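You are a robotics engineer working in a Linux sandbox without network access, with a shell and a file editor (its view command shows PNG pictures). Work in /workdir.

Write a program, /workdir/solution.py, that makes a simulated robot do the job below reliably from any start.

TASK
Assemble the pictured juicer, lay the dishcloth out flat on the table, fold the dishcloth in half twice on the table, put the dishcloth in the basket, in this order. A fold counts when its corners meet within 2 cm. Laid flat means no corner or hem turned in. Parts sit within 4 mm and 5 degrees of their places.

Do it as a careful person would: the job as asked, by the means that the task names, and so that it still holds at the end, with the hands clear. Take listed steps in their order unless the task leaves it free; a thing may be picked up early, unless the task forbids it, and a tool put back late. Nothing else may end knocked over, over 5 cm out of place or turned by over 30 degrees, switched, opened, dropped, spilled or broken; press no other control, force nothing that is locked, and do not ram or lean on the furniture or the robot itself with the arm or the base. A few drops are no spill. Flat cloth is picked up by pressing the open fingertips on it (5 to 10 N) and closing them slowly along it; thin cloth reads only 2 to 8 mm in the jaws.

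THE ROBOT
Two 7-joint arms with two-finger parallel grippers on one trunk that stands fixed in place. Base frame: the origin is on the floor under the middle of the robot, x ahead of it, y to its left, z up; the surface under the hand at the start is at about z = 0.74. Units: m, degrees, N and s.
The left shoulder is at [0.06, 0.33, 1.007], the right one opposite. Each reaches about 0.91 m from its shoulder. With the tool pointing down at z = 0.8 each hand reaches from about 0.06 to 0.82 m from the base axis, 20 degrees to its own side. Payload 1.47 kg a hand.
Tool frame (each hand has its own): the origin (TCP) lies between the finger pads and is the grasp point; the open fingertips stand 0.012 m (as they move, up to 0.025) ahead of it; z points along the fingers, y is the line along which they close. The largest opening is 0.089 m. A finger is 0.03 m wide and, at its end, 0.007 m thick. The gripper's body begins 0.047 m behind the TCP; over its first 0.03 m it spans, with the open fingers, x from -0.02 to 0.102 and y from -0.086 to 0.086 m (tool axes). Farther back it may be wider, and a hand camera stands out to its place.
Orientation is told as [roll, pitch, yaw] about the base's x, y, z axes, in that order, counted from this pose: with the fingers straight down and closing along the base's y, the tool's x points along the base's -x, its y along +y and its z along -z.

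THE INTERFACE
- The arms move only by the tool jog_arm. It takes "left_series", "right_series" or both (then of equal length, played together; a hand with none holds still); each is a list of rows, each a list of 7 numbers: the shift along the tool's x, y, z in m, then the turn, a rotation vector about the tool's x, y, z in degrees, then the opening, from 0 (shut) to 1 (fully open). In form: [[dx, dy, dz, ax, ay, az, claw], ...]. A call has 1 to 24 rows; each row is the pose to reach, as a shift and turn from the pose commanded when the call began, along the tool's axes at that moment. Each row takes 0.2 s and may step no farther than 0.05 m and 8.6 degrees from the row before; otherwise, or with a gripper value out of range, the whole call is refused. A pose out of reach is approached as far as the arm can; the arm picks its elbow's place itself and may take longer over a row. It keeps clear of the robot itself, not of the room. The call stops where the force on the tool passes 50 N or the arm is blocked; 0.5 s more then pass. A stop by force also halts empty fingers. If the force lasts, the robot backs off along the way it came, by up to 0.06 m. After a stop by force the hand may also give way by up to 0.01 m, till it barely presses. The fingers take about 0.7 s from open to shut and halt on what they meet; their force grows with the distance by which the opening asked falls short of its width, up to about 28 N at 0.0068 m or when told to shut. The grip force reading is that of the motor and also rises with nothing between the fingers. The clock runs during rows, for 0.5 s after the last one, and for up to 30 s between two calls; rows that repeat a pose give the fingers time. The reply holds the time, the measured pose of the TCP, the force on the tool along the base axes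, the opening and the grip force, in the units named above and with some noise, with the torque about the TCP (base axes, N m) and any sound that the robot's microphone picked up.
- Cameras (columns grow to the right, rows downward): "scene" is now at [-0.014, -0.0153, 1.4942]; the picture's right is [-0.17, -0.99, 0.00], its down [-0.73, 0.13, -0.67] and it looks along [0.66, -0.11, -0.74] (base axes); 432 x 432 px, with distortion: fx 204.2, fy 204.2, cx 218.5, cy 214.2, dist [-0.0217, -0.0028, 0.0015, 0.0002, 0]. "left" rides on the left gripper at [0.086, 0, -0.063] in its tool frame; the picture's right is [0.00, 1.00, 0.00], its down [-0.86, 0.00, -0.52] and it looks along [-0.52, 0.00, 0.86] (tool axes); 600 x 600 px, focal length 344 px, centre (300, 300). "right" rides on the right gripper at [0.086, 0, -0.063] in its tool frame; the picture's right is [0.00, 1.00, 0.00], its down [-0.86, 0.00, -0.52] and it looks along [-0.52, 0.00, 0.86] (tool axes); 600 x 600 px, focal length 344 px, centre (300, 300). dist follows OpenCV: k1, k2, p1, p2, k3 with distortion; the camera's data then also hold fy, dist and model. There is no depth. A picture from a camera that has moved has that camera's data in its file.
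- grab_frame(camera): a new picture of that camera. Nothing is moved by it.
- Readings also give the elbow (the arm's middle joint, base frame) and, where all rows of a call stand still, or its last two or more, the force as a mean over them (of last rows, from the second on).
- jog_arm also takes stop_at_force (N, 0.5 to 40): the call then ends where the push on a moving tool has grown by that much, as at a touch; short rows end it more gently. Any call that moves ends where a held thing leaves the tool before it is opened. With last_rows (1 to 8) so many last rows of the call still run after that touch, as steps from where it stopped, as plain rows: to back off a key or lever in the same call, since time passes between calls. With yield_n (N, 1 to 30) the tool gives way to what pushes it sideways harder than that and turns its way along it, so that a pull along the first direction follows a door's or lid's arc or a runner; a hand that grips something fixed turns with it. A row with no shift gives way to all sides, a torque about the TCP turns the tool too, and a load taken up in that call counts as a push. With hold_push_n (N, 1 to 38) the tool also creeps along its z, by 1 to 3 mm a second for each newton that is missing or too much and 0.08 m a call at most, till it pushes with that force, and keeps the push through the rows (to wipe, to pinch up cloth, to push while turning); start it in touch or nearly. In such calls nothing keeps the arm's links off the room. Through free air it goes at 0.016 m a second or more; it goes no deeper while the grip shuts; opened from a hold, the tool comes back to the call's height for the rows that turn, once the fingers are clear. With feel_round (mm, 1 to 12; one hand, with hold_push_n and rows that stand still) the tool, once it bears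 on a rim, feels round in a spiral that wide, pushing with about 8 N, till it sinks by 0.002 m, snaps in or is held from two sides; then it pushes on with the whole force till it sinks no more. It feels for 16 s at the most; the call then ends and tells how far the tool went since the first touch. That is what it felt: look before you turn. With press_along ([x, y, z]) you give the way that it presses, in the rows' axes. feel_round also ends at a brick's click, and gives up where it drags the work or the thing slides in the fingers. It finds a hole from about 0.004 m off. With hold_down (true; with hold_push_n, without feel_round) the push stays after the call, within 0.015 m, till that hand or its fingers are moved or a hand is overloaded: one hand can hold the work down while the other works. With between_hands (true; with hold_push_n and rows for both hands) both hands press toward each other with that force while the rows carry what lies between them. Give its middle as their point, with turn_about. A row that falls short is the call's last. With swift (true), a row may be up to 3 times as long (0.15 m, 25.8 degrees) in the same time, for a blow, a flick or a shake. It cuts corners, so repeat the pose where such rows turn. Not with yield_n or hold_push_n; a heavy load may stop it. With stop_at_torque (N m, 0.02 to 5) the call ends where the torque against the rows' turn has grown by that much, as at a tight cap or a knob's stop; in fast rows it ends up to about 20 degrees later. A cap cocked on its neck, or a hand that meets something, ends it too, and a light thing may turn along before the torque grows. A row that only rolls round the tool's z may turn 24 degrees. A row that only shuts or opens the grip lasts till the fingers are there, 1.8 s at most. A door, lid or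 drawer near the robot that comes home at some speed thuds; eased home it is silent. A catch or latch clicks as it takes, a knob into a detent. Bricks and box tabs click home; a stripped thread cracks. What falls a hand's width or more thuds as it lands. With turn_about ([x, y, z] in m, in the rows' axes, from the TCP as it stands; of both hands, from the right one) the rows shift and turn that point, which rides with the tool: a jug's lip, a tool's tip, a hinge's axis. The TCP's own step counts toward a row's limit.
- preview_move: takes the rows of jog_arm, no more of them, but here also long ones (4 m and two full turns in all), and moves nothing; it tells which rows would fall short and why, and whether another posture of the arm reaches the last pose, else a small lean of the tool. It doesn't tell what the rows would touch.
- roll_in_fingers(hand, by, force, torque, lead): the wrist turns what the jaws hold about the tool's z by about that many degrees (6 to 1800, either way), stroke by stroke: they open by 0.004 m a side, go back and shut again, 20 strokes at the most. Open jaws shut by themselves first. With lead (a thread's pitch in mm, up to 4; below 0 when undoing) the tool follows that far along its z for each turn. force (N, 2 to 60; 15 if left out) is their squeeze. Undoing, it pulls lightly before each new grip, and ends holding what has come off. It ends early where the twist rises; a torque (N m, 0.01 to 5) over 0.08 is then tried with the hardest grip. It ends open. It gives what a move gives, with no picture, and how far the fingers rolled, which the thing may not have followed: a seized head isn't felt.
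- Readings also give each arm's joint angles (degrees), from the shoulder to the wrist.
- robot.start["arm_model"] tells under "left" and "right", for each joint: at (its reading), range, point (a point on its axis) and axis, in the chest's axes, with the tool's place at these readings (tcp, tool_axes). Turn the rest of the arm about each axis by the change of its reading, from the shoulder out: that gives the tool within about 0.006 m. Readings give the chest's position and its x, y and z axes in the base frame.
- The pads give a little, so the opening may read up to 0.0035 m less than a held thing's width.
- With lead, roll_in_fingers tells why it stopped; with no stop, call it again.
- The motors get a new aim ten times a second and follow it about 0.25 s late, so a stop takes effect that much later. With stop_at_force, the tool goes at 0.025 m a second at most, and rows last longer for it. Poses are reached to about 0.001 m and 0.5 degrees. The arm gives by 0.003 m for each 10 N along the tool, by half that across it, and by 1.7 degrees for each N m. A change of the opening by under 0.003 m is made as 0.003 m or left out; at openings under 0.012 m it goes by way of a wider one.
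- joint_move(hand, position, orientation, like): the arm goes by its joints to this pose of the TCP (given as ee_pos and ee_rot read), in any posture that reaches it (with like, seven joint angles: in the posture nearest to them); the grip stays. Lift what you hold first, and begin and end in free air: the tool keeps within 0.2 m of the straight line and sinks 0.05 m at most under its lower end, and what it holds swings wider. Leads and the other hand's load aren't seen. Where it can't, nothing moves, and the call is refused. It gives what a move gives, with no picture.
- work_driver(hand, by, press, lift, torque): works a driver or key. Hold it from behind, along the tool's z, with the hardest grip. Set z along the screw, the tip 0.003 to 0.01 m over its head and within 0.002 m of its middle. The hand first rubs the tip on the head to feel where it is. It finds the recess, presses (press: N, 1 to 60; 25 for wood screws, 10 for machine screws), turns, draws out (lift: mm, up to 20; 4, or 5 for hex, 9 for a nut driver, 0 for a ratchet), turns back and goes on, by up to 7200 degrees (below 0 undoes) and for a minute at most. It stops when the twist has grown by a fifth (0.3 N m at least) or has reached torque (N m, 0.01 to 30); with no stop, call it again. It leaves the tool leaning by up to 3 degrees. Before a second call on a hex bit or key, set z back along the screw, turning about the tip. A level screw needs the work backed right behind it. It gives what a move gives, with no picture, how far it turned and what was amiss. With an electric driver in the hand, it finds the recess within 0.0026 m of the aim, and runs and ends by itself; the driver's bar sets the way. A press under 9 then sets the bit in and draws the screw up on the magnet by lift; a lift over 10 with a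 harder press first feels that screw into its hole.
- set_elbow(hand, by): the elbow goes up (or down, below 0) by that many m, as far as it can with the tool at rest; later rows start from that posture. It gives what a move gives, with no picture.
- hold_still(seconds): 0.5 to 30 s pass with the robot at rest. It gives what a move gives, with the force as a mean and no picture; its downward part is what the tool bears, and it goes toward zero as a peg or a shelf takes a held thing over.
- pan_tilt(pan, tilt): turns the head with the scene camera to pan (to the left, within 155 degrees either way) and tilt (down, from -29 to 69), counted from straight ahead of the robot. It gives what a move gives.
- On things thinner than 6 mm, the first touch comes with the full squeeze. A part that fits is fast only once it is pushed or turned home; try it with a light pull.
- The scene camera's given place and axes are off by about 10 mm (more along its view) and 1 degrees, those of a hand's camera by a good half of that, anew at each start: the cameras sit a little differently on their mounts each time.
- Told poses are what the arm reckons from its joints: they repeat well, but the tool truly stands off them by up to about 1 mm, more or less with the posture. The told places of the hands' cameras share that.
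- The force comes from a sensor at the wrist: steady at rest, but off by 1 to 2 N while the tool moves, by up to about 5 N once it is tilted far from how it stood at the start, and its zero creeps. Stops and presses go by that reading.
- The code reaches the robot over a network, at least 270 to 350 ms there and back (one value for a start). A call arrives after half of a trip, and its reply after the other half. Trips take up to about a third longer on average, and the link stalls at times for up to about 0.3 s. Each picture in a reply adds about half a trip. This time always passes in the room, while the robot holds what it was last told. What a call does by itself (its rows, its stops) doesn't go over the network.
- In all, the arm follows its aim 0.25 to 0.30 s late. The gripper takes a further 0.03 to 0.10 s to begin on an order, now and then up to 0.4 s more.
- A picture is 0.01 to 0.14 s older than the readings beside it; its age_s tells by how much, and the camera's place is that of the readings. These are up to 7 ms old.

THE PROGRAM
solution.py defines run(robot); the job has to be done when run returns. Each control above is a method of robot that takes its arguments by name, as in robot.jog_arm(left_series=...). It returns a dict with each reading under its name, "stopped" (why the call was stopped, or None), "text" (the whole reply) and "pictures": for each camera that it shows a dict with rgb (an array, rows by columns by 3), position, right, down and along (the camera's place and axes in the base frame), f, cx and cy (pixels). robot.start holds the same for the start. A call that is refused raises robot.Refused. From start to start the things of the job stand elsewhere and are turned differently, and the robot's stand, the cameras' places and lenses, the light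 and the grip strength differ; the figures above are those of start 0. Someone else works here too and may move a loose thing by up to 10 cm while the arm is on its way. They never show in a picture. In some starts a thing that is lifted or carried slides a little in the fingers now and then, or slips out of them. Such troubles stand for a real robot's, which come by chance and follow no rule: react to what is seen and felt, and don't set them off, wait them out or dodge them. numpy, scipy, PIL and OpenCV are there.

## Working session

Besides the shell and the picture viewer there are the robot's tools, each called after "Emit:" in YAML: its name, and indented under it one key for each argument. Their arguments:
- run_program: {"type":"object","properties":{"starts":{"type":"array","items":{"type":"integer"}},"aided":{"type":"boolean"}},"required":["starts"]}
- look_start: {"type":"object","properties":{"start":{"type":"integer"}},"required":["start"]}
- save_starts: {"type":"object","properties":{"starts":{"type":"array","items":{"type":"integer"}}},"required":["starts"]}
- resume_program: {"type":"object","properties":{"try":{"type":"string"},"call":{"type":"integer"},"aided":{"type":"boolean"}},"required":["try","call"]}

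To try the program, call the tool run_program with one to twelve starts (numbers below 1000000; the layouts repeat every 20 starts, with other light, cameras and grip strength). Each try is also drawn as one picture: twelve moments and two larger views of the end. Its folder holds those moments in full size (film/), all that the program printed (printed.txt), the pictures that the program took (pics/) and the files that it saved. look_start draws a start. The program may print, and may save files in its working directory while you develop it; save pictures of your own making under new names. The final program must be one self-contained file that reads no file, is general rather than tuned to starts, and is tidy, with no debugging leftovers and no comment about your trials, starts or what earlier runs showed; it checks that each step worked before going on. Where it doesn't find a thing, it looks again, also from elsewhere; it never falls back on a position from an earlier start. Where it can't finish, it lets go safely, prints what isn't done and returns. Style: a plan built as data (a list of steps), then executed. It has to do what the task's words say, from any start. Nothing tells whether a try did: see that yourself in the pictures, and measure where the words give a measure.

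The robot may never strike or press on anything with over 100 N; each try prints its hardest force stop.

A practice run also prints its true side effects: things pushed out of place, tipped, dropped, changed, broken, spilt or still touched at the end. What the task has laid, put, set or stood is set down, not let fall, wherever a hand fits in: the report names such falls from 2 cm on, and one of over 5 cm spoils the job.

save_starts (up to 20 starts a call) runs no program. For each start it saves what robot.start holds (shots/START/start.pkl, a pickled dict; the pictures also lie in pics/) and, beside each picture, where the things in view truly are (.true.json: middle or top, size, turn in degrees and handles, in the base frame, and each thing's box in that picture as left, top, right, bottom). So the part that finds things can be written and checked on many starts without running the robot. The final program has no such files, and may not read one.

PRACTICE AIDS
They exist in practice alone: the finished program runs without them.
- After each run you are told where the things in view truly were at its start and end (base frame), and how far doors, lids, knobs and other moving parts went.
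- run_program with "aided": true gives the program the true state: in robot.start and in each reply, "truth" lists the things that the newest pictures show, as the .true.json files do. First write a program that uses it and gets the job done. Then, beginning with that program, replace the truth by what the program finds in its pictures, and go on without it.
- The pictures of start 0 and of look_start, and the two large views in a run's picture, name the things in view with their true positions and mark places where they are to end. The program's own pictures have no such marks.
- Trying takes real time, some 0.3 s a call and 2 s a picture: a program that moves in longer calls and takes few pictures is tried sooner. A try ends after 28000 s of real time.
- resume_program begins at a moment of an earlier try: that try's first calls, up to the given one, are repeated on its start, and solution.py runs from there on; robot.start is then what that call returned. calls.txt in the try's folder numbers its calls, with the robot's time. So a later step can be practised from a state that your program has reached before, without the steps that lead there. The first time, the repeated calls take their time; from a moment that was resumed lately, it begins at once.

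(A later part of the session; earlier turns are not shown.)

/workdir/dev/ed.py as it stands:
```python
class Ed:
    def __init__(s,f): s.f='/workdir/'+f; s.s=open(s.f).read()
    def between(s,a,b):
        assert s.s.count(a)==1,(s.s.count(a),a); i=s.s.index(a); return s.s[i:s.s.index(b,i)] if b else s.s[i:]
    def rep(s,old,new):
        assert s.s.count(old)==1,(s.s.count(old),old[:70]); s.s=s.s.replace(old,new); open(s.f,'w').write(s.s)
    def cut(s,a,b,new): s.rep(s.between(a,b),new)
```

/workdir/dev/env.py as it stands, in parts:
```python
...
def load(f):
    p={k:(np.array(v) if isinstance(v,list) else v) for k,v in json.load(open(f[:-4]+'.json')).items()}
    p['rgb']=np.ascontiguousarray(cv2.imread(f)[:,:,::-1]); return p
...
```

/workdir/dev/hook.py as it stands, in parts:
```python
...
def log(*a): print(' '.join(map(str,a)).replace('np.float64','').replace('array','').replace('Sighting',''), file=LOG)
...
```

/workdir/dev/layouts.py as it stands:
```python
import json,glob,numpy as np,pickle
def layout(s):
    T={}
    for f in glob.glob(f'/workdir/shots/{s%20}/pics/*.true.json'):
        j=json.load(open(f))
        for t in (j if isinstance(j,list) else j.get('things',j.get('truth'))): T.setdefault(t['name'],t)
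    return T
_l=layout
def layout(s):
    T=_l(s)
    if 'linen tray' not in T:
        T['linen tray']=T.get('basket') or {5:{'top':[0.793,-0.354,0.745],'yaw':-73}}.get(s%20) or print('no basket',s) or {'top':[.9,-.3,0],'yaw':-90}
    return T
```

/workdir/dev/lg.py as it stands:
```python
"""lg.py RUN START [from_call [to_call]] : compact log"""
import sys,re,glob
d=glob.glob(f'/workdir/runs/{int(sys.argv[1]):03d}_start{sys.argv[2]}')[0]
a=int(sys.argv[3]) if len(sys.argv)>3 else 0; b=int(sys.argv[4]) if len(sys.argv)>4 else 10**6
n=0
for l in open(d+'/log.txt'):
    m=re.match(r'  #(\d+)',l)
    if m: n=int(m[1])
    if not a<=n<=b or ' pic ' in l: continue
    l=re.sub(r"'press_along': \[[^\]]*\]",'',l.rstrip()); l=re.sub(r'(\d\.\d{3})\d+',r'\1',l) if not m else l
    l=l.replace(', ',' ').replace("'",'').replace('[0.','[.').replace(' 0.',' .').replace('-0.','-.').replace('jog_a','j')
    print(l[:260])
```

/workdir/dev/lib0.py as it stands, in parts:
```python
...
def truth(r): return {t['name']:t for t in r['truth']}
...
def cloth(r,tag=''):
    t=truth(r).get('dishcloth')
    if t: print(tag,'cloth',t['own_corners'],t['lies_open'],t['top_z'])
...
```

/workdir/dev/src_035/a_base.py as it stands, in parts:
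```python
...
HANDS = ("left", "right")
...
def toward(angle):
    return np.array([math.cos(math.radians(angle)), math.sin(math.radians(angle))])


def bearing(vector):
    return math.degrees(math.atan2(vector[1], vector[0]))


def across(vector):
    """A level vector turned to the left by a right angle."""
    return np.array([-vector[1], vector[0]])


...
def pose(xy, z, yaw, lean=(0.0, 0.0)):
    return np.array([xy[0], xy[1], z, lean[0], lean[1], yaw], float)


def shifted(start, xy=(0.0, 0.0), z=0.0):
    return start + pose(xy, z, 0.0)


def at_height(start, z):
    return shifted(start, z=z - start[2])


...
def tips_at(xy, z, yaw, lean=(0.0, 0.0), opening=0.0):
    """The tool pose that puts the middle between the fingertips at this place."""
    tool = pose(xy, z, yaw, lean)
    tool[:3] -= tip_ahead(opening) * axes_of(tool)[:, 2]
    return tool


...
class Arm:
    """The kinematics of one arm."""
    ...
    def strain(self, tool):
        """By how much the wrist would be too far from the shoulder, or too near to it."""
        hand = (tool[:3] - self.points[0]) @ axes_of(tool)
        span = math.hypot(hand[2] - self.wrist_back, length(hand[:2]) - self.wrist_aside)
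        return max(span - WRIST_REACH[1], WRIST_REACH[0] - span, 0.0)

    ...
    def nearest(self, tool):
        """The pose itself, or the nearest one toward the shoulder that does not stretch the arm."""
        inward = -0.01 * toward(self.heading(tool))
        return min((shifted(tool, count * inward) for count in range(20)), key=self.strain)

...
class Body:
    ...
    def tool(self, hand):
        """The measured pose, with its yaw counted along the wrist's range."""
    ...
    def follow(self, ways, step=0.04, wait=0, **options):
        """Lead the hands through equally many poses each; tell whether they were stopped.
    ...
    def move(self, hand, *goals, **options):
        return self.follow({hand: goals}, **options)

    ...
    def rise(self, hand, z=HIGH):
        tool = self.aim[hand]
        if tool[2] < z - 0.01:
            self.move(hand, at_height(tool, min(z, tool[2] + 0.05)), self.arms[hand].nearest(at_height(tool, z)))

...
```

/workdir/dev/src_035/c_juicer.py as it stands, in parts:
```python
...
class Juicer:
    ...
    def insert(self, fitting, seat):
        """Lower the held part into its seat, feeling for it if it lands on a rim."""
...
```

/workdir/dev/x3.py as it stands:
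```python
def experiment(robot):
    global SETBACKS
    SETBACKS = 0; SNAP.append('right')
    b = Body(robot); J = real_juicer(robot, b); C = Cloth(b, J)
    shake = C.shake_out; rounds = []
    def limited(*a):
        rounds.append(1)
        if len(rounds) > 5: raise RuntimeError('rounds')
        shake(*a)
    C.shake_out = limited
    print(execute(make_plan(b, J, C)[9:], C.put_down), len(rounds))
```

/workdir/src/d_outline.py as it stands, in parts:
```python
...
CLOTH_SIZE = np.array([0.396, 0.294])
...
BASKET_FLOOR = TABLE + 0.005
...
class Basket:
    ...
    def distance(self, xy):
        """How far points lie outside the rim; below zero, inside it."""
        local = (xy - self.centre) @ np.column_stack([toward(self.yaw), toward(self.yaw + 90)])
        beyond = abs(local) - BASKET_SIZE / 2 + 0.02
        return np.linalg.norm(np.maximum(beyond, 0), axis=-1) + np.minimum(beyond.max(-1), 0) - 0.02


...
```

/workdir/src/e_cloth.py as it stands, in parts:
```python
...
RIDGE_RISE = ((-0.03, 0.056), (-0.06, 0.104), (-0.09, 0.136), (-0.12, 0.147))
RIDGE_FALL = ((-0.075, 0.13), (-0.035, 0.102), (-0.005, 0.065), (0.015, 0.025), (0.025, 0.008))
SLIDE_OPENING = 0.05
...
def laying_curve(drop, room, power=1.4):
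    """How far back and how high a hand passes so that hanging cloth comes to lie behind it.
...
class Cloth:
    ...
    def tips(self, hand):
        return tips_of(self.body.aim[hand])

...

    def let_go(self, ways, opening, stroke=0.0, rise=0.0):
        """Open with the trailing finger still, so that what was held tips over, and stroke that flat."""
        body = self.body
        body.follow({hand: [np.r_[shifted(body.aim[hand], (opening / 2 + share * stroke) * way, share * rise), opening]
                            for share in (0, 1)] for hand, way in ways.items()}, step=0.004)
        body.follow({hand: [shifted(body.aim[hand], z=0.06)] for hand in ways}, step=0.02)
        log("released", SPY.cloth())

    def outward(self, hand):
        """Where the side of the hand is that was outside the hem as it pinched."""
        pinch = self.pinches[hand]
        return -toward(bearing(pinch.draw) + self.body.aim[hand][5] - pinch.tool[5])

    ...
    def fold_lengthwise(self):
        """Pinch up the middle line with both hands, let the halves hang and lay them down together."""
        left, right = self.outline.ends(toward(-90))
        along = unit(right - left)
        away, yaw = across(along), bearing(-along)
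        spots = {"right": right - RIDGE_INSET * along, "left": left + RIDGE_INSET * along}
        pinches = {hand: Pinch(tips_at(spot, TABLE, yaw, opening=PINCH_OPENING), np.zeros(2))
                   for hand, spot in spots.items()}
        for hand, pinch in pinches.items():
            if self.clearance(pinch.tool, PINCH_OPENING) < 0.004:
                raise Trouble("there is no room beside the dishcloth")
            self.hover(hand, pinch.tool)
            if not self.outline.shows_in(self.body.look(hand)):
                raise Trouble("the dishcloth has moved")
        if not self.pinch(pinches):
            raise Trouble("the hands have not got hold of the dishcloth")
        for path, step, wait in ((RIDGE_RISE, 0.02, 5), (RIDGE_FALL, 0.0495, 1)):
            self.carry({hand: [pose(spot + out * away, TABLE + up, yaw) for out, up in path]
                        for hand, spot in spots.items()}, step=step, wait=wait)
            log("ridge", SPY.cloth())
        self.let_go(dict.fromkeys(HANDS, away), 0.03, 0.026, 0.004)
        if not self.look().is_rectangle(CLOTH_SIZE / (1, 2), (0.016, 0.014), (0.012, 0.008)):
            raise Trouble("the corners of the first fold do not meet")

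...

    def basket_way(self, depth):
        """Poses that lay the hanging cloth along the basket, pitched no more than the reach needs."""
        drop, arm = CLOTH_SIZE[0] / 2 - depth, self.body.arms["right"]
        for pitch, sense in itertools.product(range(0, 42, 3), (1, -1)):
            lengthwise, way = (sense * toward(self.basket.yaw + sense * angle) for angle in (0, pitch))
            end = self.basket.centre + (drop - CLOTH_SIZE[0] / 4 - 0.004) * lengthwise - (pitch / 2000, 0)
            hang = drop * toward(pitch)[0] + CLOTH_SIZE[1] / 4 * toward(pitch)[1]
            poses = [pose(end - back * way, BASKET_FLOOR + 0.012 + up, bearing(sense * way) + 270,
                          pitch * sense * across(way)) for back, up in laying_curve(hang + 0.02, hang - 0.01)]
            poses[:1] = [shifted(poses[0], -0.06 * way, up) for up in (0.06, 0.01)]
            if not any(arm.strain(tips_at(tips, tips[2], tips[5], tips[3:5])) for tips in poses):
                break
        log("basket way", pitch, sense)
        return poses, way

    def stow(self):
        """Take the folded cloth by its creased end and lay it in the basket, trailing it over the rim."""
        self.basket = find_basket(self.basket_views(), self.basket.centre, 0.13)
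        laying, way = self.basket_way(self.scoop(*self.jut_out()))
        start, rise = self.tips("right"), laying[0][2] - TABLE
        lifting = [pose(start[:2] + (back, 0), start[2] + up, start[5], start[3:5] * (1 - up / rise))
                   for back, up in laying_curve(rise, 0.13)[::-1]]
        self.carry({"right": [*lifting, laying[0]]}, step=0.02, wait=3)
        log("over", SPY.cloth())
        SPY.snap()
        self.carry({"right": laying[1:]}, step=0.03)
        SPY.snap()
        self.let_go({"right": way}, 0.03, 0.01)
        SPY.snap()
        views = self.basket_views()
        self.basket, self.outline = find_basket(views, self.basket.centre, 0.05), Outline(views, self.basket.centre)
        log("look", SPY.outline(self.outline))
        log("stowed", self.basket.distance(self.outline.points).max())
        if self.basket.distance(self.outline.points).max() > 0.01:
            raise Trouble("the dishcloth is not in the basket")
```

Emit:
resume_program:
  try: "runs/035_start45"
  call: 96
  aided: true

```text
start 45: the program ran to its end; ended at 460 s after 100 calls; force stops 0; side effects: none; picture: runs/046_start45/film.png
truly, at the start (base frame, m): juicer stand middle [0.329, 0.007, 0.754], turned 159.0 degrees; juice cup middle [0.483, 0.385, 0.781], turned 10.0 degrees; pip strainer middle [0.296, 0.394, 0.757], turned -15.0 degrees; pulp sieve middle [0.526, 0.059, 0.753], turned 56.0 degrees; lemon cone middle [0.37, 0.26, 0.771], turned -90.0 degrees; dust dome middle [0.487, 0.24, 0.778], turned -90.0 degrees; lime cone middle [0.31, 0.212, 0.761], turned -90.0 degrees; dome grip middle [0.275, 0.276, 0.755], turned -90.0 degrees; dishcloth middle [0.371, -0.365, 0.751], its own corners [[0.5, -0.371, 0.741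], [0.404, -0.5, 0.741], [0.272, -0.328, 0.747], [0.355, -0.192, 0.741]], 45% lying open; table top [0.585, 0.215, 0.74], turned 90.0 degrees; linen tray top [0.793, -0.354, 0.745], turned -73.0 degrees; draining tray middle [0.395, 0.312, 0.746], turned -90.0 degrees; leaflet middle [0.714, 0.083, 0.873], turned -91.0 degrees
truly, at the end (base frame, m): juicer stand middle [0.329, 0.007, 0.754], turned 159.0 degrees; juice cup middle [0.483, 0.385, 0.781], turned 10.0 degrees; pip strainer middle [0.296, 0.394, 0.757], turned -15.0 degrees; pulp sieve middle [0.526, 0.059, 0.753], turned 56.0 degrees; lemon cone middle [0.37, 0.26, 0.771], turned -90.0 degrees; dust dome middle [0.487, 0.24, 0.778], turned -90.0 degrees; lime cone middle [0.31, 0.212, 0.761], turned -90.0 degrees; dome grip middle [0.275, 0.276, 0.755], turned -90.0 degrees; dishcloth middle [0.803, -0.384, 0.753], its own corners [[0.712, -0.307, 0.746], [0.712, -0.307, 0.748], [0.71, -0.308, 0.749], [0.726, -0.325, 0.746]], 24% lying open; table top [0.585, 0.215, 0.74], turned 90.0 degrees; linen tray top [0.794, -0.356, 0.745], turned -73.0 degrees
[]
```

```bash
cd /workdir; python3 dev/lg.py 46 45 2>/dev/null | cut -c1-330 | grep -E "slid|scooped|jut|over|released|look|rect|ridge|pinched|stowed|basket|TROUBLE|STOP|OOR"; ls runs/046_start45/pics | tail -40 | tr '\n' ' '; cat dev/pics.py
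```

```text
pinched [(right .002) (left .002)] (CLOTH [[.231 -.117 .743] [.237 -.512 .75] [.49 -.513 .741] [.488 -.117 .745]] .88 .763)
ridge (CLOTH [[.227 -.115 .758] [.212 -.502 .757] [.243 -.518 .759] [.255 -.123 .754]] .11 .899)
ridge (CLOTH [[.26 -.115 .745] [.269 -.506 .749] [.273 -.514 .741] [.26 -.125 .741]] .48 .763)
released (CLOTH [[.257 -.12 .744] [.286 -.515 .751] [.296 -.523 .741] [.258 -.129 .741]] .51 .758)
look (OUT area .057 whole 1 size .403 .150 [(0.286 -.518 .51) (0.425 -.51 .76) (0.403 -.115 .73) (0.257 -.122 .86)] (CLOTH [[.257 -.12 .744] [.286 -.515 .751] [.296 -.523 .741] [.258 -.129 .741]] .51 .758))
rect [ .001 -.007 -.000 -.000] -.005 .005 [(0.86) (0.51) (0.76) (0.73)]
slid (CLOTH [[.5 -.344 .745] [.17 -.475 .75] [.163 -.491 .736] [.492 -.348 .741]] .49 .759)
look (OUT area .055 whole 1 size .399 .162 [(0.167 -.475 .69) (0.192 -.617 .7) (0.322 -.588 .05) (0.566 -.476 .82) (0.498 -.345 .9)] (CLOTH [[.5 -.344 .745] [.17 -.475 .75] [.163 -.491 .736] [.492 -.348 .741]] .49 .759))
slid (CLOTH [[.581 -.453 .745] [.189 -.463 .751] [.178 -.478 .741] [.573 -.454 .741]] .51 .758)
look (OUT area .058 whole 1 size .404 .151 [(0.19 -.606 .66) (0.58 -.598 .8) (0.579 -.453 .81) (0.181 -.465 .6)] (CLOTH [[.581 -.453 .745] [.189 -.463 .751] [.178 -.478 .741] [.573 -.454 .741]] .51 .758))
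rect [-.005 -.010 -.002  -.001] -.004 .002 [(0.6) (0.66) (0.8) (0.81)]
slid (CLOTH [[.561 -.452 .745] [.168 -.462 .748] [.16 -.478 .732] [.553 -.452 .741]] .5 .758)
jut [ .559 -.525] [ .161  -.535]
scooped .003 (CLOTH [[.558 -.452 .745] [.168 -.463 .758] [.157 -.478 .752] [.55 -.452 .741]] .5 .76)
over (CLOTH [[.563 -.453 .744] [.558 -.455 .758] [.552 -.47 .773] [.555 -.453 .741]] .25 .777)
released (CLOTH [[.562 -.453 .743] [.56 -.452 .744] [.564 -.467 .749] [.555 -.453 .741]] .26 .762)
look (OUT area .029 whole 1 size .203 .152 [(0.368 -.607 .53) (0.561 -.6 .7) (0.562 -.453 .73) (0.365 -.456 .57)] (CLOTH [[.562 -.453 .743] [.56 -.452 .744] [.564 -.467 .749] [.555 -.453 .741]] .26 .762))
rect [ .004 -.004  .000 -.001] -.005 .002 [(0.57) (0.53) (0.7) (0.73)]
STEP put the dishcloth in the basket
basket .884 Basket(centre=([ .796 -.356]) yaw=-72)
slid (CLOTH [[.358 -.459 .743] [.355 -.458 .744] [.36 -.473 .75] [.35 -.459 .741]] .26 .762)
jut [ .361  -.530] [ .161  -.536]
scooped .005 (CLOTH [[.354 -.46 .743] [.35 -.459 .744] [.349 -.47 .748] [.346 -.46 .741]] .26 .761)
basket way 15 1
over (CLOTH [[.654 -.225 .821] [.655 -.223 .824] [.644 -.209 .831] [.664 -.235 .827]] .07 1.046)
released (CLOTH [[.712 -.307 .746] [.712 -.307 .748] [.71 -.308 .749] [.726 -.325 .746]] .24 .773)
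  #189 447.4 j 8  r [.8183 -.4509 .8406] [.3 15.0 -147.1] F[.1 .2 -.5] w0.0299  right hand OOR: row 1 (row 1: the arm is stretched; short by .025 m and .0 degrees)
basket .817 Basket(centre=([ .797 -.358]) yaw=-72)
look (OUT area .027 whole 1 size .196 .157 [(0.769 -.499 .52) (0.912 -.448 .47) (0.867 -.301 .22) (0.85 -.283 .31) (0.714 -.31 .73)] (CLOTH [[.712 -.307 .746] [.712 -.307 .748] [.71 -.308 .749] [.726 -.325 .746]] .24 .773))
stowed -.005
163_right.json 163_right.png 172_right.json 172_right.png 174_right.json 174_right.png 176_right.json 176_right.png 183_right.json 183_right.png 186_right.json 186_right.png 190_right.json 190_right.png 193_right.json 193_right.png 197_right.json 197_right.png 199_right.json 199_right.png 203_right.json 203_right.png 205_right.json 205_right.png 207_right.json 207_right.png 214_right.json 214_right.png 217_right.json 217_right.png 222_right.json 222_right.png 224_right.json 224_right.png 227_right.json 227_right.png 231_right.json 231_right.png 233_right.json 233_right.png """pics.py RUN START SIZE slice [hand]: raw pictures"""
exec(open('/workdir/dev/env.py').read())
d=f'/workdir/runs/{int(sys.argv[1]):03d}_start{sys.argv[2]}'; F=eval(f"files(d,sys.argv[5] if len(sys.argv)>5 else 'right')[{sys.argv[4]}]"); S=int(sys.argv[3]); ims=[]
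for f in F:
    im=np.clip(load(f)['rgb'][60:540,60:540]*1.25,0,255).astype(np.uint8).copy(); cv2.putText(im,os.path.basename(f)[:3],(5,30),0,1,(255,255,255),2); ims.append(im)
sheet(ims,cols=1600//S,size=S)
```

View /workdir/runs/046_start45/film.png

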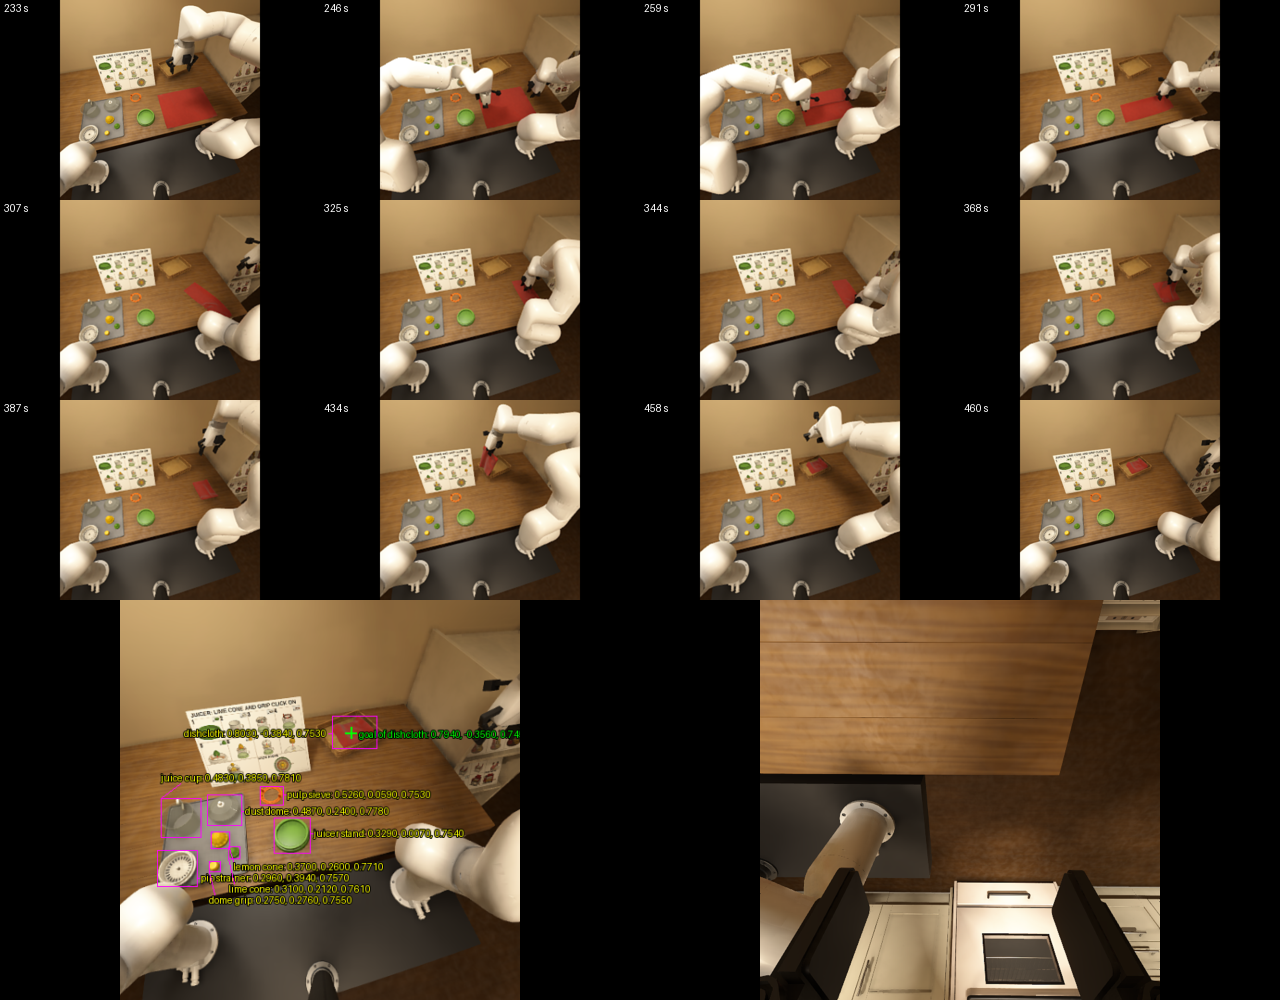

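```bash
cd /workdir; python3 dev/pics.py 46 45 400 -20:; python3 dev/lg.py 46 45 | cut -c1-250 | sed -n 8,24p
```

```text
  #103 258.1 j 21 {hold_push_n: 8} l [.36 -.1362 .7662] [-.1 .3 91.0] F[-.94 .51 7.36] w0.0027 r [.3657 -.4954 .767] [.1 .2 91.0] F[-1.03 .55 7.53] w0.0027
  #104 259.4 j 2  l [.359 -.1338 .7726] [.1 .1 91.0] F[-.2 -.2 .0] w0.0027 r [.3638 -.495 .775] [.2 .2 91.0] F[.2 .0 -.1] w0.0024
pinched [(right .002) (left .002)] (CLOTH [[.231 -.117 .743] [.237 -.512 .75] [.49 -.513 .741] [.488 -.117 .745]] .88 .763)
  #105 263.5 j 16  l [.2394 -.136 .909] [.1 .1 91.0] F[-.19 -.05 .02] w0.0027 r [.2445 -.4968 .9118] [.2 .1 91.1] F[-.01 .11 -.12] w0.0024
ridge (CLOTH [[.227 -.115 .758] [.212 -.502 .757] [.243 -.518 .759] [.255 -.123 .754]] .11 .899)
  #106 266.1 j 6  l [.3843 -.1333 .7702] [.1 .1 91.0] F[-.3 .2 .3] w0.0027 r [.3899 -.4942 .7732] [-.2 .1 91.0] F[.7 -.2 3.2] w0.0024
ridge (CLOTH [[.26 -.115 .745] [.269 -.506 .749] [.273 -.514 .741] [.26 -.125 .741]] .48 .763)
  #107 269.2 j 11  l [.4251 -.1333 .7743] [.1 .1 91.0] F[-.4 .1 .2] w0.0299 r [.4306 -.4935 .7764] [-.1 .1 91.0] F[.2 .2 .2] w0.0299
  #108 270.9 j 4  l [.4252 -.1332 .8345] [.1 .2 91.0] F[-.3 .1 .0] w0.0299 r [.43 -.4941 .8366] [-.2 .1 91.0] F[-.1 -.1 -.1] w0.0299
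released (CLOTH [[.257 -.12 .744] [.286 -.515 .751] [.296 -.523 .741] [.258 -.129 .741]] .51 .758)
  #109 273.5 j 8  l [.4249 -.1324 1.1166] [.1 .2 90.9] F[-.6 .1 .2] w0.0299
  #110 276.7 joint 0  l [.301 .5494 1.1201] [.0 -.1 179.9] F[-.2 .0 -.1] w0.0299
  #111 279.2 j 8  r [.4298 -.4938 1.0985] [-.2 .0 91.1] F[.3 -.1 -.5] w0.0299
  #112 281.9 joint 0  r [.3145 -.3941 1.0995] [.0 16.1 -179.9] F[.5 .0 .0] w0.0299
  #113 283.8 j 3  r [.3147 -.3943 1.0996] [.0 16.1 180.0] F[.49 -.09 -.08] w0.0884
  #115 286.8 joint 0  r [.4115 -.2357 1.0715] [.1 .2 -179.9] F[.1 -.1 .1] w0.0884
look (OUT area .057 whole 1 size .403 .150 [(0.286 -.518 .51) (0.425 -.51 .76) (0.403 -.115 .73) (0.257 -.122 .86)] (CLOTH [[.257 -.12 .744] [.286 -.515 .751] [.296 -.523 .741] [.258 -.129 .741]] .51 .758))
```

View /workdir/v/m.png

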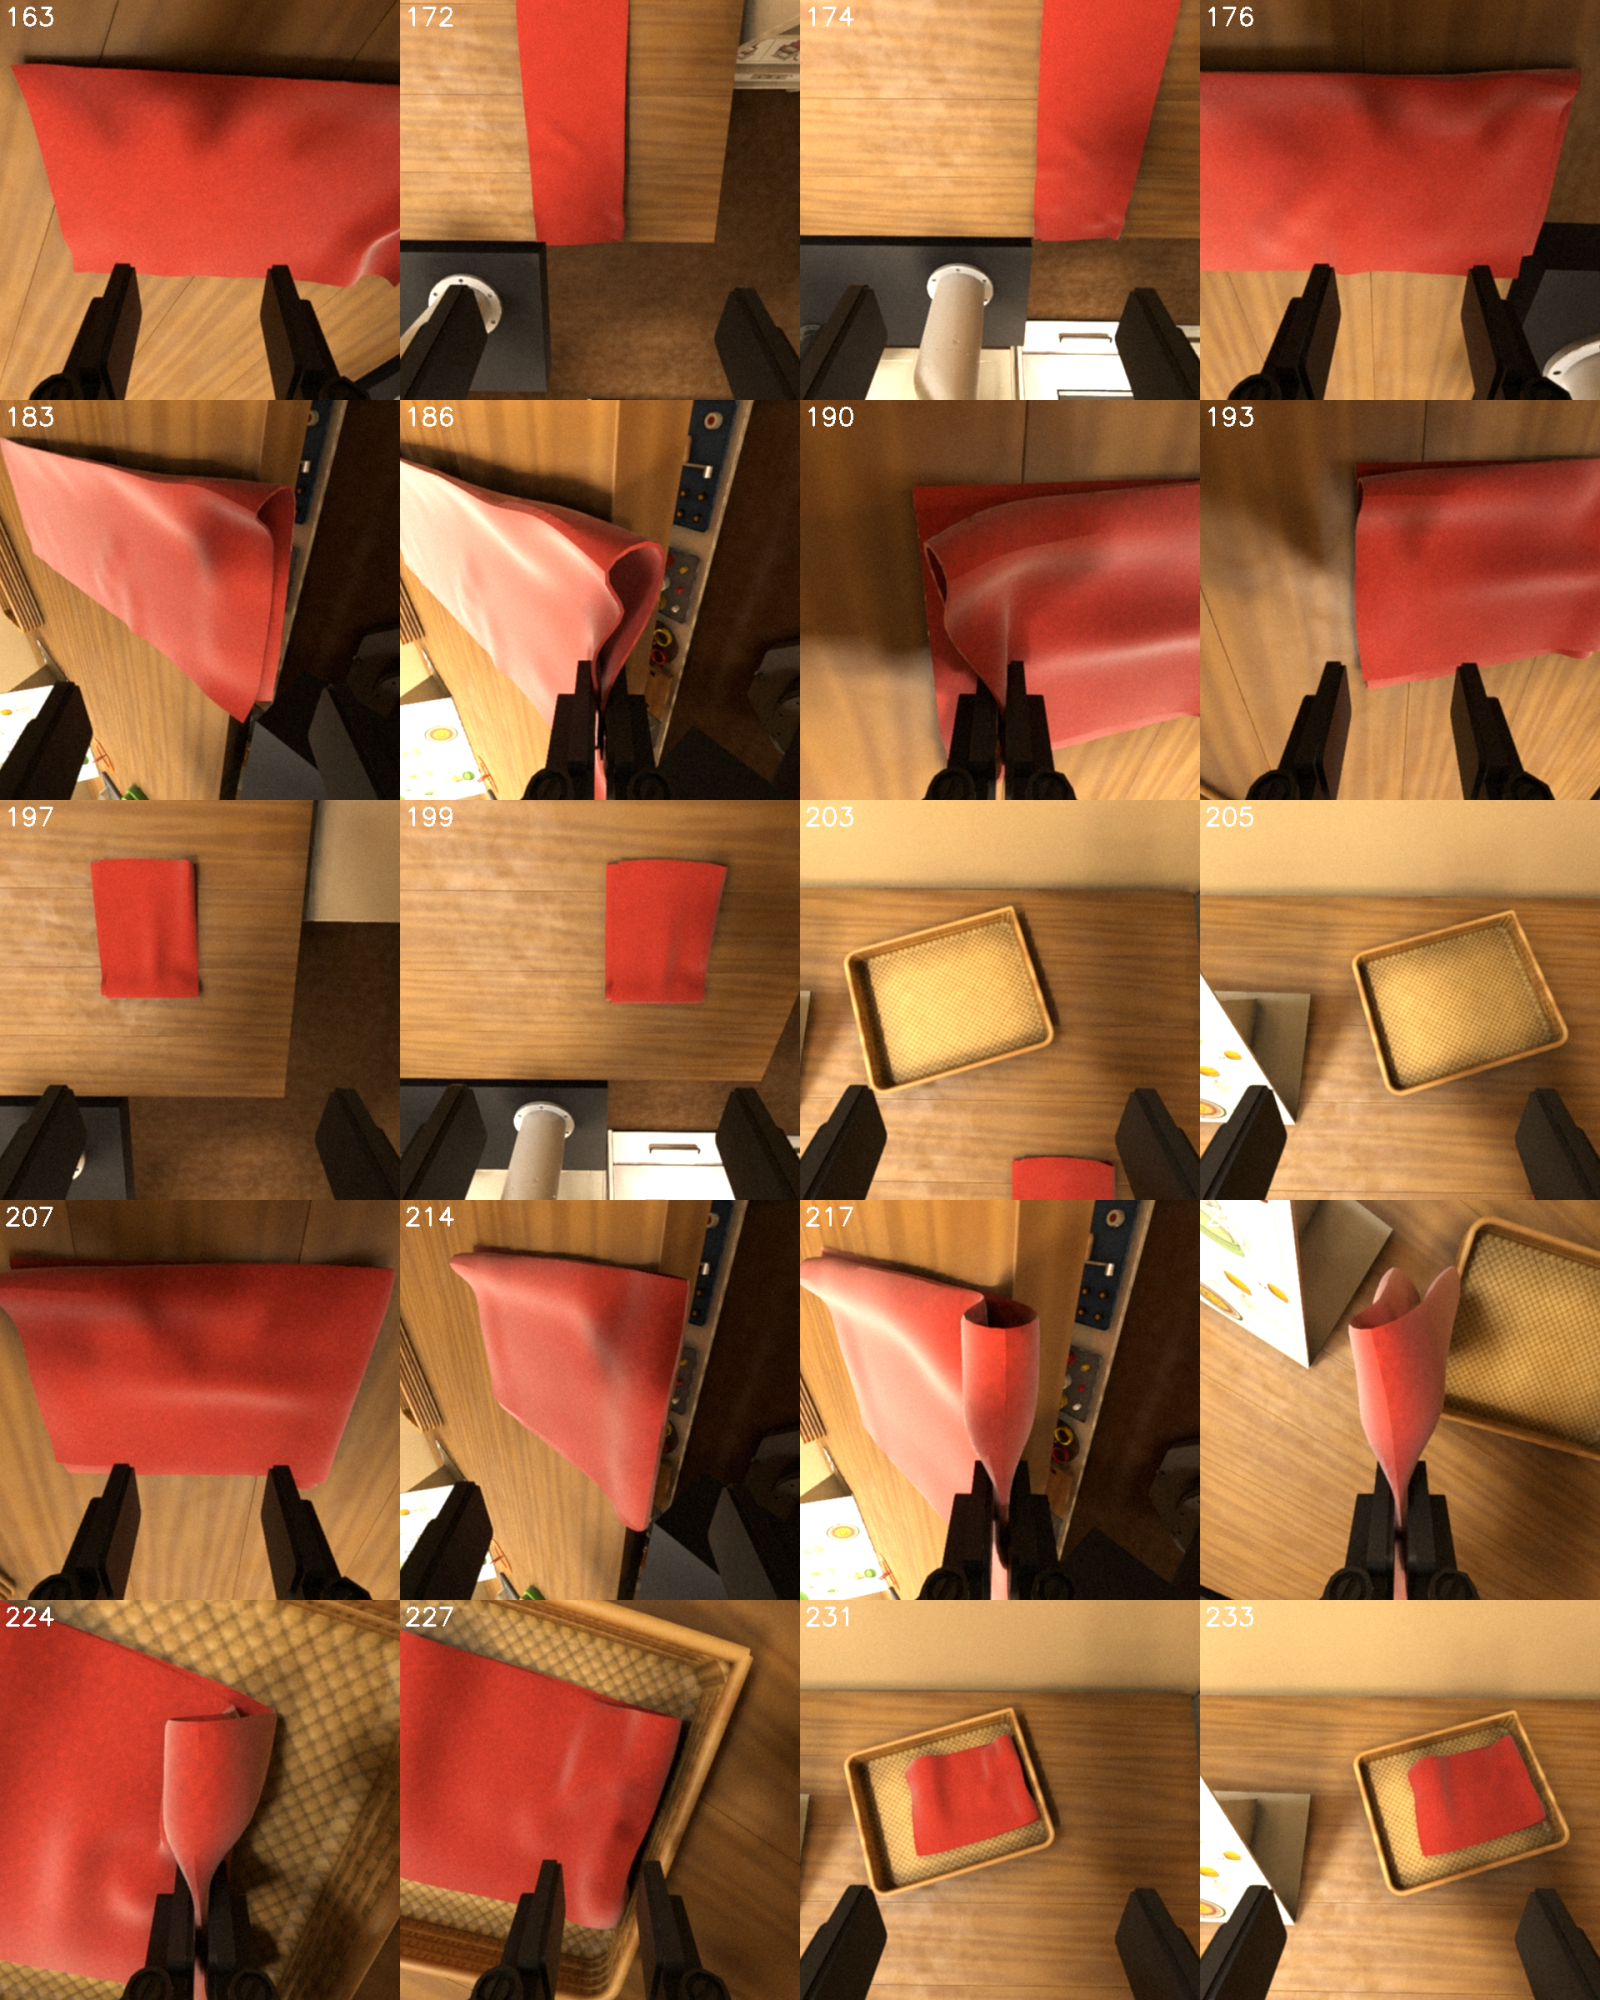

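```bash
cd /workdir; python3 dev/lg.py 46 45 | cut -c1-250 | sed -n '/basket way/,/OOR/p'; python3 - <<'E'
import pickle,numpy as np
H=pickle.load(open('/workdir/runs/046_start45/truth.pkl','rb'))
for n,T,r in H[-22:]:
    for t in T:
        if t['name']=='dishcloth': print(n,t['own_corners'],t['centre'],t['top_z'],t.get('size'))
print([t for t in T if t['name']=='dishcloth'],[t for t in T if 'linen' in t['name']])
E
```

```text
basket way 15 1
  #180 428.4 j 24  r [.3048 -.5356 1.0096] [-3.9 .1 91.4] F[.0 .1 -.5] w0.0044
  #181 434.0 j 24  r [.6448 -.2541 1.0291] [-2.4 14.0 -157.5] F[.4 .4 -.5] w0.0041
  #182 435.9 j 5  r [.6748 -.2287 1.0308] [.0 14.9 -147.2] F[.34 .07 -.27] w0.0041
over (CLOTH [[.654 -.225 .821] [.655 -.223 .824] [.644 -.209 .831] [.664 -.235 .827]] .07 1.046)
  #184 441.3 j 20  r [.8066 -.4303 .7825] [.2 15.0 -147.1] F[.7 .1 2.7] w0.0041
  #186 444.1 j 7  r [.8196 -.4505 .7809] [.2 15.0 -147.1] F[-.1 2.0 .2] w0.0296
  #187 445.9 j 4  r [.8185 -.4509 .8409] [.3 15.0 -147.1] F[.2 .3 -.3] w0.0299
released (CLOTH [[.712 -.307 .746] [.712 -.307 .748] [.71 -.308 .749] [.726 -.325 .746]] .24 .773)
  #189 447.4 j 8  r [.8183 -.4509 .8406] [.3 15.0 -147.1] F[.1 .2 -.5] w0.0299  right hand OOR: row 1 (row 1: the arm is stretched; short by .025 m and .0 degrees)
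175 [[0.358, -0.459, 0.743], [0.355, -0.458, 0.744], [0.36, -0.473, 0.75], [0.35, -0.459, 0.741]] [0.263, -0.532, 0.744] 0.762 None
176 [[0.358, -0.459, 0.743], [0.355, -0.458, 0.744], [0.36, -0.473, 0.75], [0.35, -0.459, 0.741]] [0.263, -0.532, 0.744] 0.762 None
177 [[0.358, -0.459, 0.743], [0.356, -0.458, 0.744], [0.36, -0.473, 0.75], [0.35, -0.459, 0.741]] [0.264, -0.532, 0.744] 0.762 None
178 [[0.354, -0.46, 0.743], [0.35, -0.459, 0.744], [0.349, -0.47, 0.748], [0.346, -0.46, 0.741]] [0.258, -0.531, 0.744] 0.761 None
179 [[0.354, -0.46, 0.743], [0.35, -0.459, 0.744], [0.349, -0.47, 0.748], [0.346, -0.46, 0.741]] [0.258, -0.531, 0.744] 0.761 None
180 [[0.313, -0.474, 0.808], [0.313, -0.474, 0.811], [0.331, -0.474, 0.819], [0.295, -0.478, 0.814]] [0.309, -0.536, 0.909] 1.013 None
181 [[0.624, -0.25, 0.818], [0.626, -0.248, 0.822], [0.616, -0.234, 0.829], [0.633, -0.26, 0.825]] [0.664, -0.242, 0.93] 1.043 None
182 [[0.654, -0.225, 0.821], [0.655, -0.223, 0.824], [0.644, -0.209, 0.831], [0.664, -0.235, 0.827]] [0.693, -0.215, 0.932] 1.046 None
183 [[0.658, -0.232, 0.82], [0.659, -0.23, 0.823], [0.648, -0.215, 0.83], [0.668, -0.241, 0.827]] [0.695, -0.217, 0.932] 1.046 None
184 [[0.712, -0.301, 0.746], [0.711, -0.301, 0.748], [0.71, -0.302, 0.749], [0.724, -0.32, 0.746]] [0.798, -0.375, 0.754] 0.794 None
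185 [[0.712, -0.301, 0.746], [0.711, -0.301, 0.748], [0.71, -0.302, 0.749], [0.724, -0.32, 0.746]] [0.798, -0.375, 0.754] 0.794 None
186 [[0.712, -0.307, 0.746], [0.712, -0.307, 0.748], [0.71, -0.308, 0.749], [0.726, -0.324, 0.746]] [0.803, -0.383, 0.753] 0.787 None
187 [[0.712, -0.307, 0.746], [0.712, -0.307, 0.748], [0.71, -0.308, 0.749], [0.726, -0.325, 0.746]] [0.803, -0.384, 0.753] 0.773 None
188 [[0.712, -0.307, 0.746], [0.712, -0.307, 0.748], [0.71, -0.308, 0.749], [0.726, -0.325, 0.746]] [0.803, -0.384, 0.753] 0.773 None
189 [[0.712, -0.307, 0.746], [0.712, -0.307, 0.748], [0.71, -0.308, 0.749], [0.726, -0.325, 0.746]] [0.803, -0.384, 0.753] 0.773 None
190 [[0.712, -0.307, 0.746], [0.712, -0.307, 0.748], [0.71, -0.308, 0.749], [0.726, -0.325, 0.746]] [0.803, -0.384, 0.753] 0.773 None
191 [[0.712, -0.307, 0.746], [0.712, -0.307, 0.748], [0.71, -0.308, 0.749], [0.726, -0.325, 0.746]] [0.803, -0.384, 0.753] 0.773 None
192 [[0.712, -0.307, 0.746], [0.712, -0.307, 0.748], [0.71, -0.308, 0.749], [0.726, -0.325, 0.746]] [0.803, -0.384, 0.753] 0.773 None
193 [[0.712, -0.307, 0.746], [0.712, -0.307, 0.748], [0.71, -0.308, 0.749], [0.726, -0.325, 0.746]] [0.803, -0.384, 0.753] 0.773 None
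194 [[0.712, -0.307, 0.746], [0.712, -0.307, 0.748], [0.71, -0.308, 0.749], [0.726, -0.325, 0.746]] [0.803, -0.384, 0.753] 0.773 None
195 [[0.712, -0.307, 0.746], [0.712, -0.307, 0.748], [0.71, -0.308, 0.749], [0.726, -0.325, 0.746]] [0.803, -0.384, 0.753] 0.773 None
196 [[0.712, -0.307, 0.746], [0.712, -0.307, 0.748], [0.71, -0.308, 0.749], [0.726, -0.325, 0.746]] [0.803, -0.384, 0.753] 0.773 None
[{'name': 'dishcloth', 'centre': [0.803, -0.384, 0.753], 'corners': [[0.71, -0.308, 0.749], [0.768, -0.495, 0.753], [0.9, -0.442, 0.755], [0.851, -0.289, 0.748]], 'top_z': 0.773, 'own_corners': [[0.712, -0.307, 0.746], [0.712, -0.307, 0.748], [0.71, -0.308, 0.749], [0.726, -0.325, 0.746]], 'lies_open': 0.24}] [{'name': 'linen tray', 'top': [0.794, -0.356, 0.745], 'size': [0.254, 0.204], 'yaw': -73.0}]
```

```bash
cd /workdir; python3 - <<'E'
exec(open('dev/env.py').read())
exec(open('dev/layouts.py').read())
print(layout(0)['leaflet'])
for s in range(20):
    T=layout(s); b=T['linen tray']; B=Basket(np.array((b.get('top') or b['centre'])[:2]),b['yaw']); L=T['leaflet']
    c=np.array(L['centre'][:2]); sz=L['size']; u=toward(L['yaw'])
    g=np.array([c+a*u*sz[0]/2+bb*across(u)*sz[1]/2 for a in np.linspace(-1,1,20) for bb in np.linspace(-1,1,10)])
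    print(s,B.centre,B.yaw,c,L['yaw'],sz,round(B.distance(g).min(),3), g[:,1].min().round(3))
E
```

```text
{'name': 'leaflet', 'centre': [0.715, 0.02, 0.873], 'size': [0.42, 0.193, 0.265], 'yaw': -90.0, 'tilt': 0, 'foot_top_z': [0.74, 1.005], 'box': [141, 159, 233, 235]}
0 [ 0.771 -0.402] -116.0 [0.715 0.02 ] -90.0 [0.42, 0.193, 0.265] 0.053 -0.19
no basket 1
1 [ 0.9 -0.3] -90 [0.855 0.208] -98.0 [0.42, 0.193, 0.265] 0.155 -0.013
2 [ 0.742 -0.302] -81.0 [0.81  0.099] -91.0 [0.42, 0.193, 0.265] 0.047 -0.113Traceback (most recent call last):
  File "<stdin>", line 5, in <module>
KeyError: 'leaflet'
```

```bash
cd /workdir; python3 - <<'E'
exec(open('dev/env.py').read())
exec(open('dev/layouts.py').read())
for s in range(20):
    T=layout(s); b=T['linen tray']; B=Basket(np.array((b.get('top') or b['centre'])[:2]),b['yaw']); L=T.get('leaflet')
    if not L: print(s,'no leaflet in view'); continue
    c=np.array(L['centre'][:2]); sz=L['size']; u=toward(L['yaw'])
    g=np.array([c+a*u*sz[0]/2+bb*across(u)*sz[1]/2 for a in np.linspace(-1,1,20) for bb in np.linspace(-1,1,10)])
    print(s,B.centre,B.yaw,c,L['yaw'],round(B.distance(g).min(),3), g[:,1].min().round(3))
E
```

```text
0 [ 0.771 -0.402] -116.0 [0.715 0.02 ] -90.0 0.053 -0.19
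no basket 1
1 [ 0.9 -0.3] -90 [0.855 0.208] -98.0 0.155 -0.013
2 [ 0.742 -0.302] -81.0 [0.81  0.099] -91.0 0.047 -0.113
3 no leaflet in view
4 [ 0.765 -0.295] -77.0 [0.767 0.165] -88.0 0.103 -0.048
5 [ 0.793 -0.354] -73.0 [0.714 0.083] -91.0 0.079 -0.129
6 [ 0.85  -0.393] -72.0 [0.809 0.028] -86.0 0.063 -0.188
7 [ 0.698 -0.414] -78.0 [0.705 0.111] -94.0 0.163 -0.105
8 [ 0.656 -0.336] -109.0 [0.718 0.111] -96.0 0.092 -0.108
9 [ 0.695 -0.234] -62.0 [0.713 0.235] -91.0 0.099 0.023
10 [ 0.768 -0.276] -102.0 [0.718 0.115] -88.0 0.034 -0.098
11 [ 0.706 -0.408] -86.0 [ 0.717 -0.022] -93.0 0.035 -0.237
12 [ 0.819 -0.398] -94.0 [0.761 0.007] -94.0 0.058 -0.209
13 [ 0.777 -0.225] -116.0 [0.761 0.226] -87.0 0.081 0.011
14 [ 0.869 -0.412] -61.0 [0.818 0.065] -91.0 0.106 -0.147
15 no leaflet in view
16 no leaflet in view
17 [ 0.811 -0.249] -94.0 [0.758 0.159] -91.0 0.061 -0.053
18 [ 0.789 -0.352] -82.0 [0.715 0.07 ] -90.0 0.075 -0.14
19 [ 0.683 -0.265] -93.0 [0.765 0.131] -87.0 0.049 -0.084
```

```bash
cd /workdir; grep -h "^basket" runs/035_start41/log.txt | head -2; cat > dev/bway.py <<'E'
exec(open('/workdir/dev/env.py').read())
exec(open('/workdir/dev/layouts.py').read())
st=pickle.load(open('/workdir/shots/0/start.pkl','rb')); arm=Arm(st,'right')
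for s in range(20):
    T=layout(s); b=T['linen tray']; B=Basket(np.array((b.get('top') or b['centre'])[:2]),b['yaw']); out=[]
    if s==1: B=Basket(np.array([.839,-.25]),-90)
    drop=.177
    for sense in (-1,1):
        for pitch in range(0,60,3):
            lengthwise, way = (sense * toward(B.yaw + sense * angle) for angle in (0, pitch))
            end = B.centre + 0.052 * lengthwise - (pitch / 2000, 0)
            hang = drop * toward(pitch)[0] + CLOTH_SIZE[1] / 4 * toward(pitch)[1]
            poses = [pose(end - back * way, BASKET_FLOOR + 0.012 + up, bearing(sense * way) + 270,
                          pitch * sense * across(way)) for back, up in laying_curve(hang + 0.007, 0.22)]
            poses.insert(0,shifted(poses[0],z=.05))
            if not any(arm.strain(tips_at(tips, tips[2], tips[5], tips[3:5])) for tips in poses): break
        out.append((sense,pitch,poses[0][:2].round(3).tolist()))
    L=T.get('leaflet'); 
    print(s,B.centre,B.yaw,out,L and (L['centre'][0], round(L['centre'][1]-.21,3)))
E
python3 dev/bway.py
```

```text
basket 0.8043004870414734 Basket(centre=([ 0.839, -0.283]), yaw=-102)
0 [ 0.771 -0.402] -116.0 [(-1, 6, [0.674, -0.542]), (1, 15, [0.783, -0.233])] (0.715, -0.19)
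no basket 1
1 [ 0.839 -0.25 ] -90 [(-1, 18, [0.762, -0.407]), (1, 18, [0.762, -0.093])] (0.855, -0.002)
2 [ 0.742 -0.302] -81.0 [(-1, 9, [0.729, -0.471]), (1, 3, [0.703, -0.138])] (0.81, -0.111)
3 [ 0.8   -0.346] -98.0 [(-1, 9, [0.738, -0.505]), (1, 15, [0.758, -0.179])] None
4 [ 0.765 -0.295] -77.0 [(-1, 12, [0.751, -0.464]), (1, 6, [0.702, -0.138])] (0.767, -0.045)
5 [ 0.793 -0.354] -73.0 [(-1, 18, [0.765, -0.524]), (1, 9, [0.707, -0.206])] (0.714, -0.127)
6 [ 0.85  -0.393] -72.0 [(-1, 24, [0.799, -0.562]), (1, 57, [0.625, -0.386])] (0.809, -0.182)
7 [ 0.698 -0.414] -78.0 [(-1, 9, [0.694, -0.583]), (1, 0, [0.663, -0.25])] (0.705, -0.099)
8 [ 0.656 -0.336] -109.0 [(-1, 0, [0.601, -0.495]), (1, 3, [0.698, -0.174])] (0.718, -0.099)
9 [ 0.695 -0.234] -62.0 [(-1, 6, [0.75, -0.392]), (1, 0, [0.616, -0.086])] (0.713, 0.025)
10 [ 0.768 -0.276] -102.0 [(-1, 3, [0.72, -0.438]), (1, 15, [0.738, -0.107])] (0.718, -0.095)
11 [ 0.706 -0.408] -86.0 [(-1, 6, [0.692, -0.576]), (1, 0, [0.694, -0.24])] (0.717, -0.232)
12 [ 0.819 -0.398] -94.0 [(-1, 15, [0.744, -0.554]), (1, 12, [0.779, -0.232])] (0.761, -0.203)
13 [ 0.777 -0.225] -116.0 [(-1, 15, [0.648, -0.344]), (1, 21, [0.763, -0.053])] (0.761, 0.016)
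14 [ 0.869 -0.412] -61.0 [(-1, 30, [0.825, -0.586]), (1, 57, [0.646, -0.442])] (0.818, -0.145)
15 [ 0.882 -0.25 ] -74.0 [(-1, 24, [0.825, -0.418]), (1, 57, [0.657, -0.236])] None
16 [ 0.838 -0.242] -81.0 [(-1, 18, [0.786, -0.408]), (1, 18, [0.737, -0.097])] None
17 [ 0.811 -0.249] -94.0 [(-1, 12, [0.748, -0.409]), (1, 15, [0.758, -0.085])] (0.758, -0.051)
18 [ 0.789 -0.352] -82.0 [(-1, 15, [0.747, -0.519]), (1, 6, [0.74, -0.19])] (0.715, -0.14)
19 [ 0.683 -0.265] -93.0 [(-1, 0, [0.674, -0.433]), (1, 3, [0.679, -0.097])] (0.765, -0.079)
```

```bash
cd /workdir; python3 - <<'E'
exec(open('dev/ed.py').read())
e=Ed('src/e_cloth.py')
e.rep('(0.015, 0.025), (0.025, 0.008))','(0.015, 0.028), (0.025, 0.012))')
e.rep('self.let_go(dict.fromkeys(HANDS, away), 0.03, 0.026, 0.004)','self.let_go(dict.fromkeys(HANDS, away), 0.03, 0.026)')
e.cut('    def let_go(self','    def outward','''    def let_go(self, ways, opening, stroke=0.0):
        """Open with the trailing finger still, so that what was held tips over, and stroke that flat."""
        body = self.body
        body.follow({hand: [np.r_[shifted(body.aim[hand], shift * way), opening]
                            for shift in (opening / 2, opening / 2 + stroke)] for hand, way in ways.items()}, step=0.004)
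        body.follow({hand: [shifted(body.aim[hand], z=0.06)] for hand in ways}, step=0.02)
        log("released", SPY.cloth())

''')
e.cut('    def basket_way(self','    def stow','''    def basket_way(self, depth):
        """Poses that trail the hanging cloth over the basket's right end, pitched no more than the reach needs."""
        drop, arm = CLOTH_SIZE[0] / 2 - depth, self.body.arms["right"]
        for pitch in range(0, 42, 3):
            lengthwise, way = (toward(self.basket.yaw + 180 - angle) for angle in (0, pitch))
            end = self.basket.centre + (0.076 - depth) * lengthwise - (pitch / 2000, 0)
            hang = drop * toward(pitch)[0] + CLOTH_SIZE[1] / 4 * toward(pitch)[1]
            poses = [pose(end - back * way, BASKET_FLOOR + 0.015 + up, bearing(way) + 90, -pitch * across(way))
                     for back, up in laying_curve(hang + 0.004, 0.225)]
            poses[:1] = [shifted(poses[0], -0.02 * way, 0.05), poses[0]]
            if not any(arm.strain(tips_at(tips, tips[2], tips[5], tips[3:5])) for tips in poses):
                break
        log("basket way", pitch)
        return poses, way

''')
e=Ed('src/a_base.py')
e.rep('''            self.move(hand, at_height(tool, min(z, tool[2] + 0.05)), self.arms[hand].nearest(at_height(tool, z)))''',
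'''            self.move(hand, *(self.arms[hand].nearest(at_height(tool, each)) for each in (min(z, tool[2] + 0.05), z)))''')
E
cat dev/cs.py; dev/build.sh dev/x3.py
```

```text
"""cs.py RUN [pattern]: key lines of all starts"""
import sys,re,glob
pat=sys.argv[2] if len(sys.argv)>2 else r'^(pinched|stretched|over|laid|released|below)|OOR|REFUSED|Trouble|Slip|Error|left the tool'
for d in sorted(glob.glob(f'/workdir/runs/{int(sys.argv[1]):03d}_start*')):
    print('==',d.split('start')[1]); n=0
    for l in open(d+'/log.txt'):
        m=re.match(r'  #(\d+)',l)
        if m: n=m[1]
        if not re.search(pat,l): continue
        l=l.rstrip()
        if m: l=re.sub(r'\[[^\]]*\] F\[[^\]]*\] ','',l)
        if l.startswith(('pinched','below')) and len(sys.argv)<4: l=l.split("('CLOTH")[0]
        l=re.sub(r'(\d\.\d{4})\d+',r'\1',l)
        l=l.replace(', ',' ').replace("'",'').replace('[0.','[.').replace(' 0.',' .').replace('-0.','-.').replace('jog_a','j').replace(' .741]',']').replace('CLOTH ','')
        print('' if m else f'@{n}',re.sub(' +',' ',l)[:230])
```

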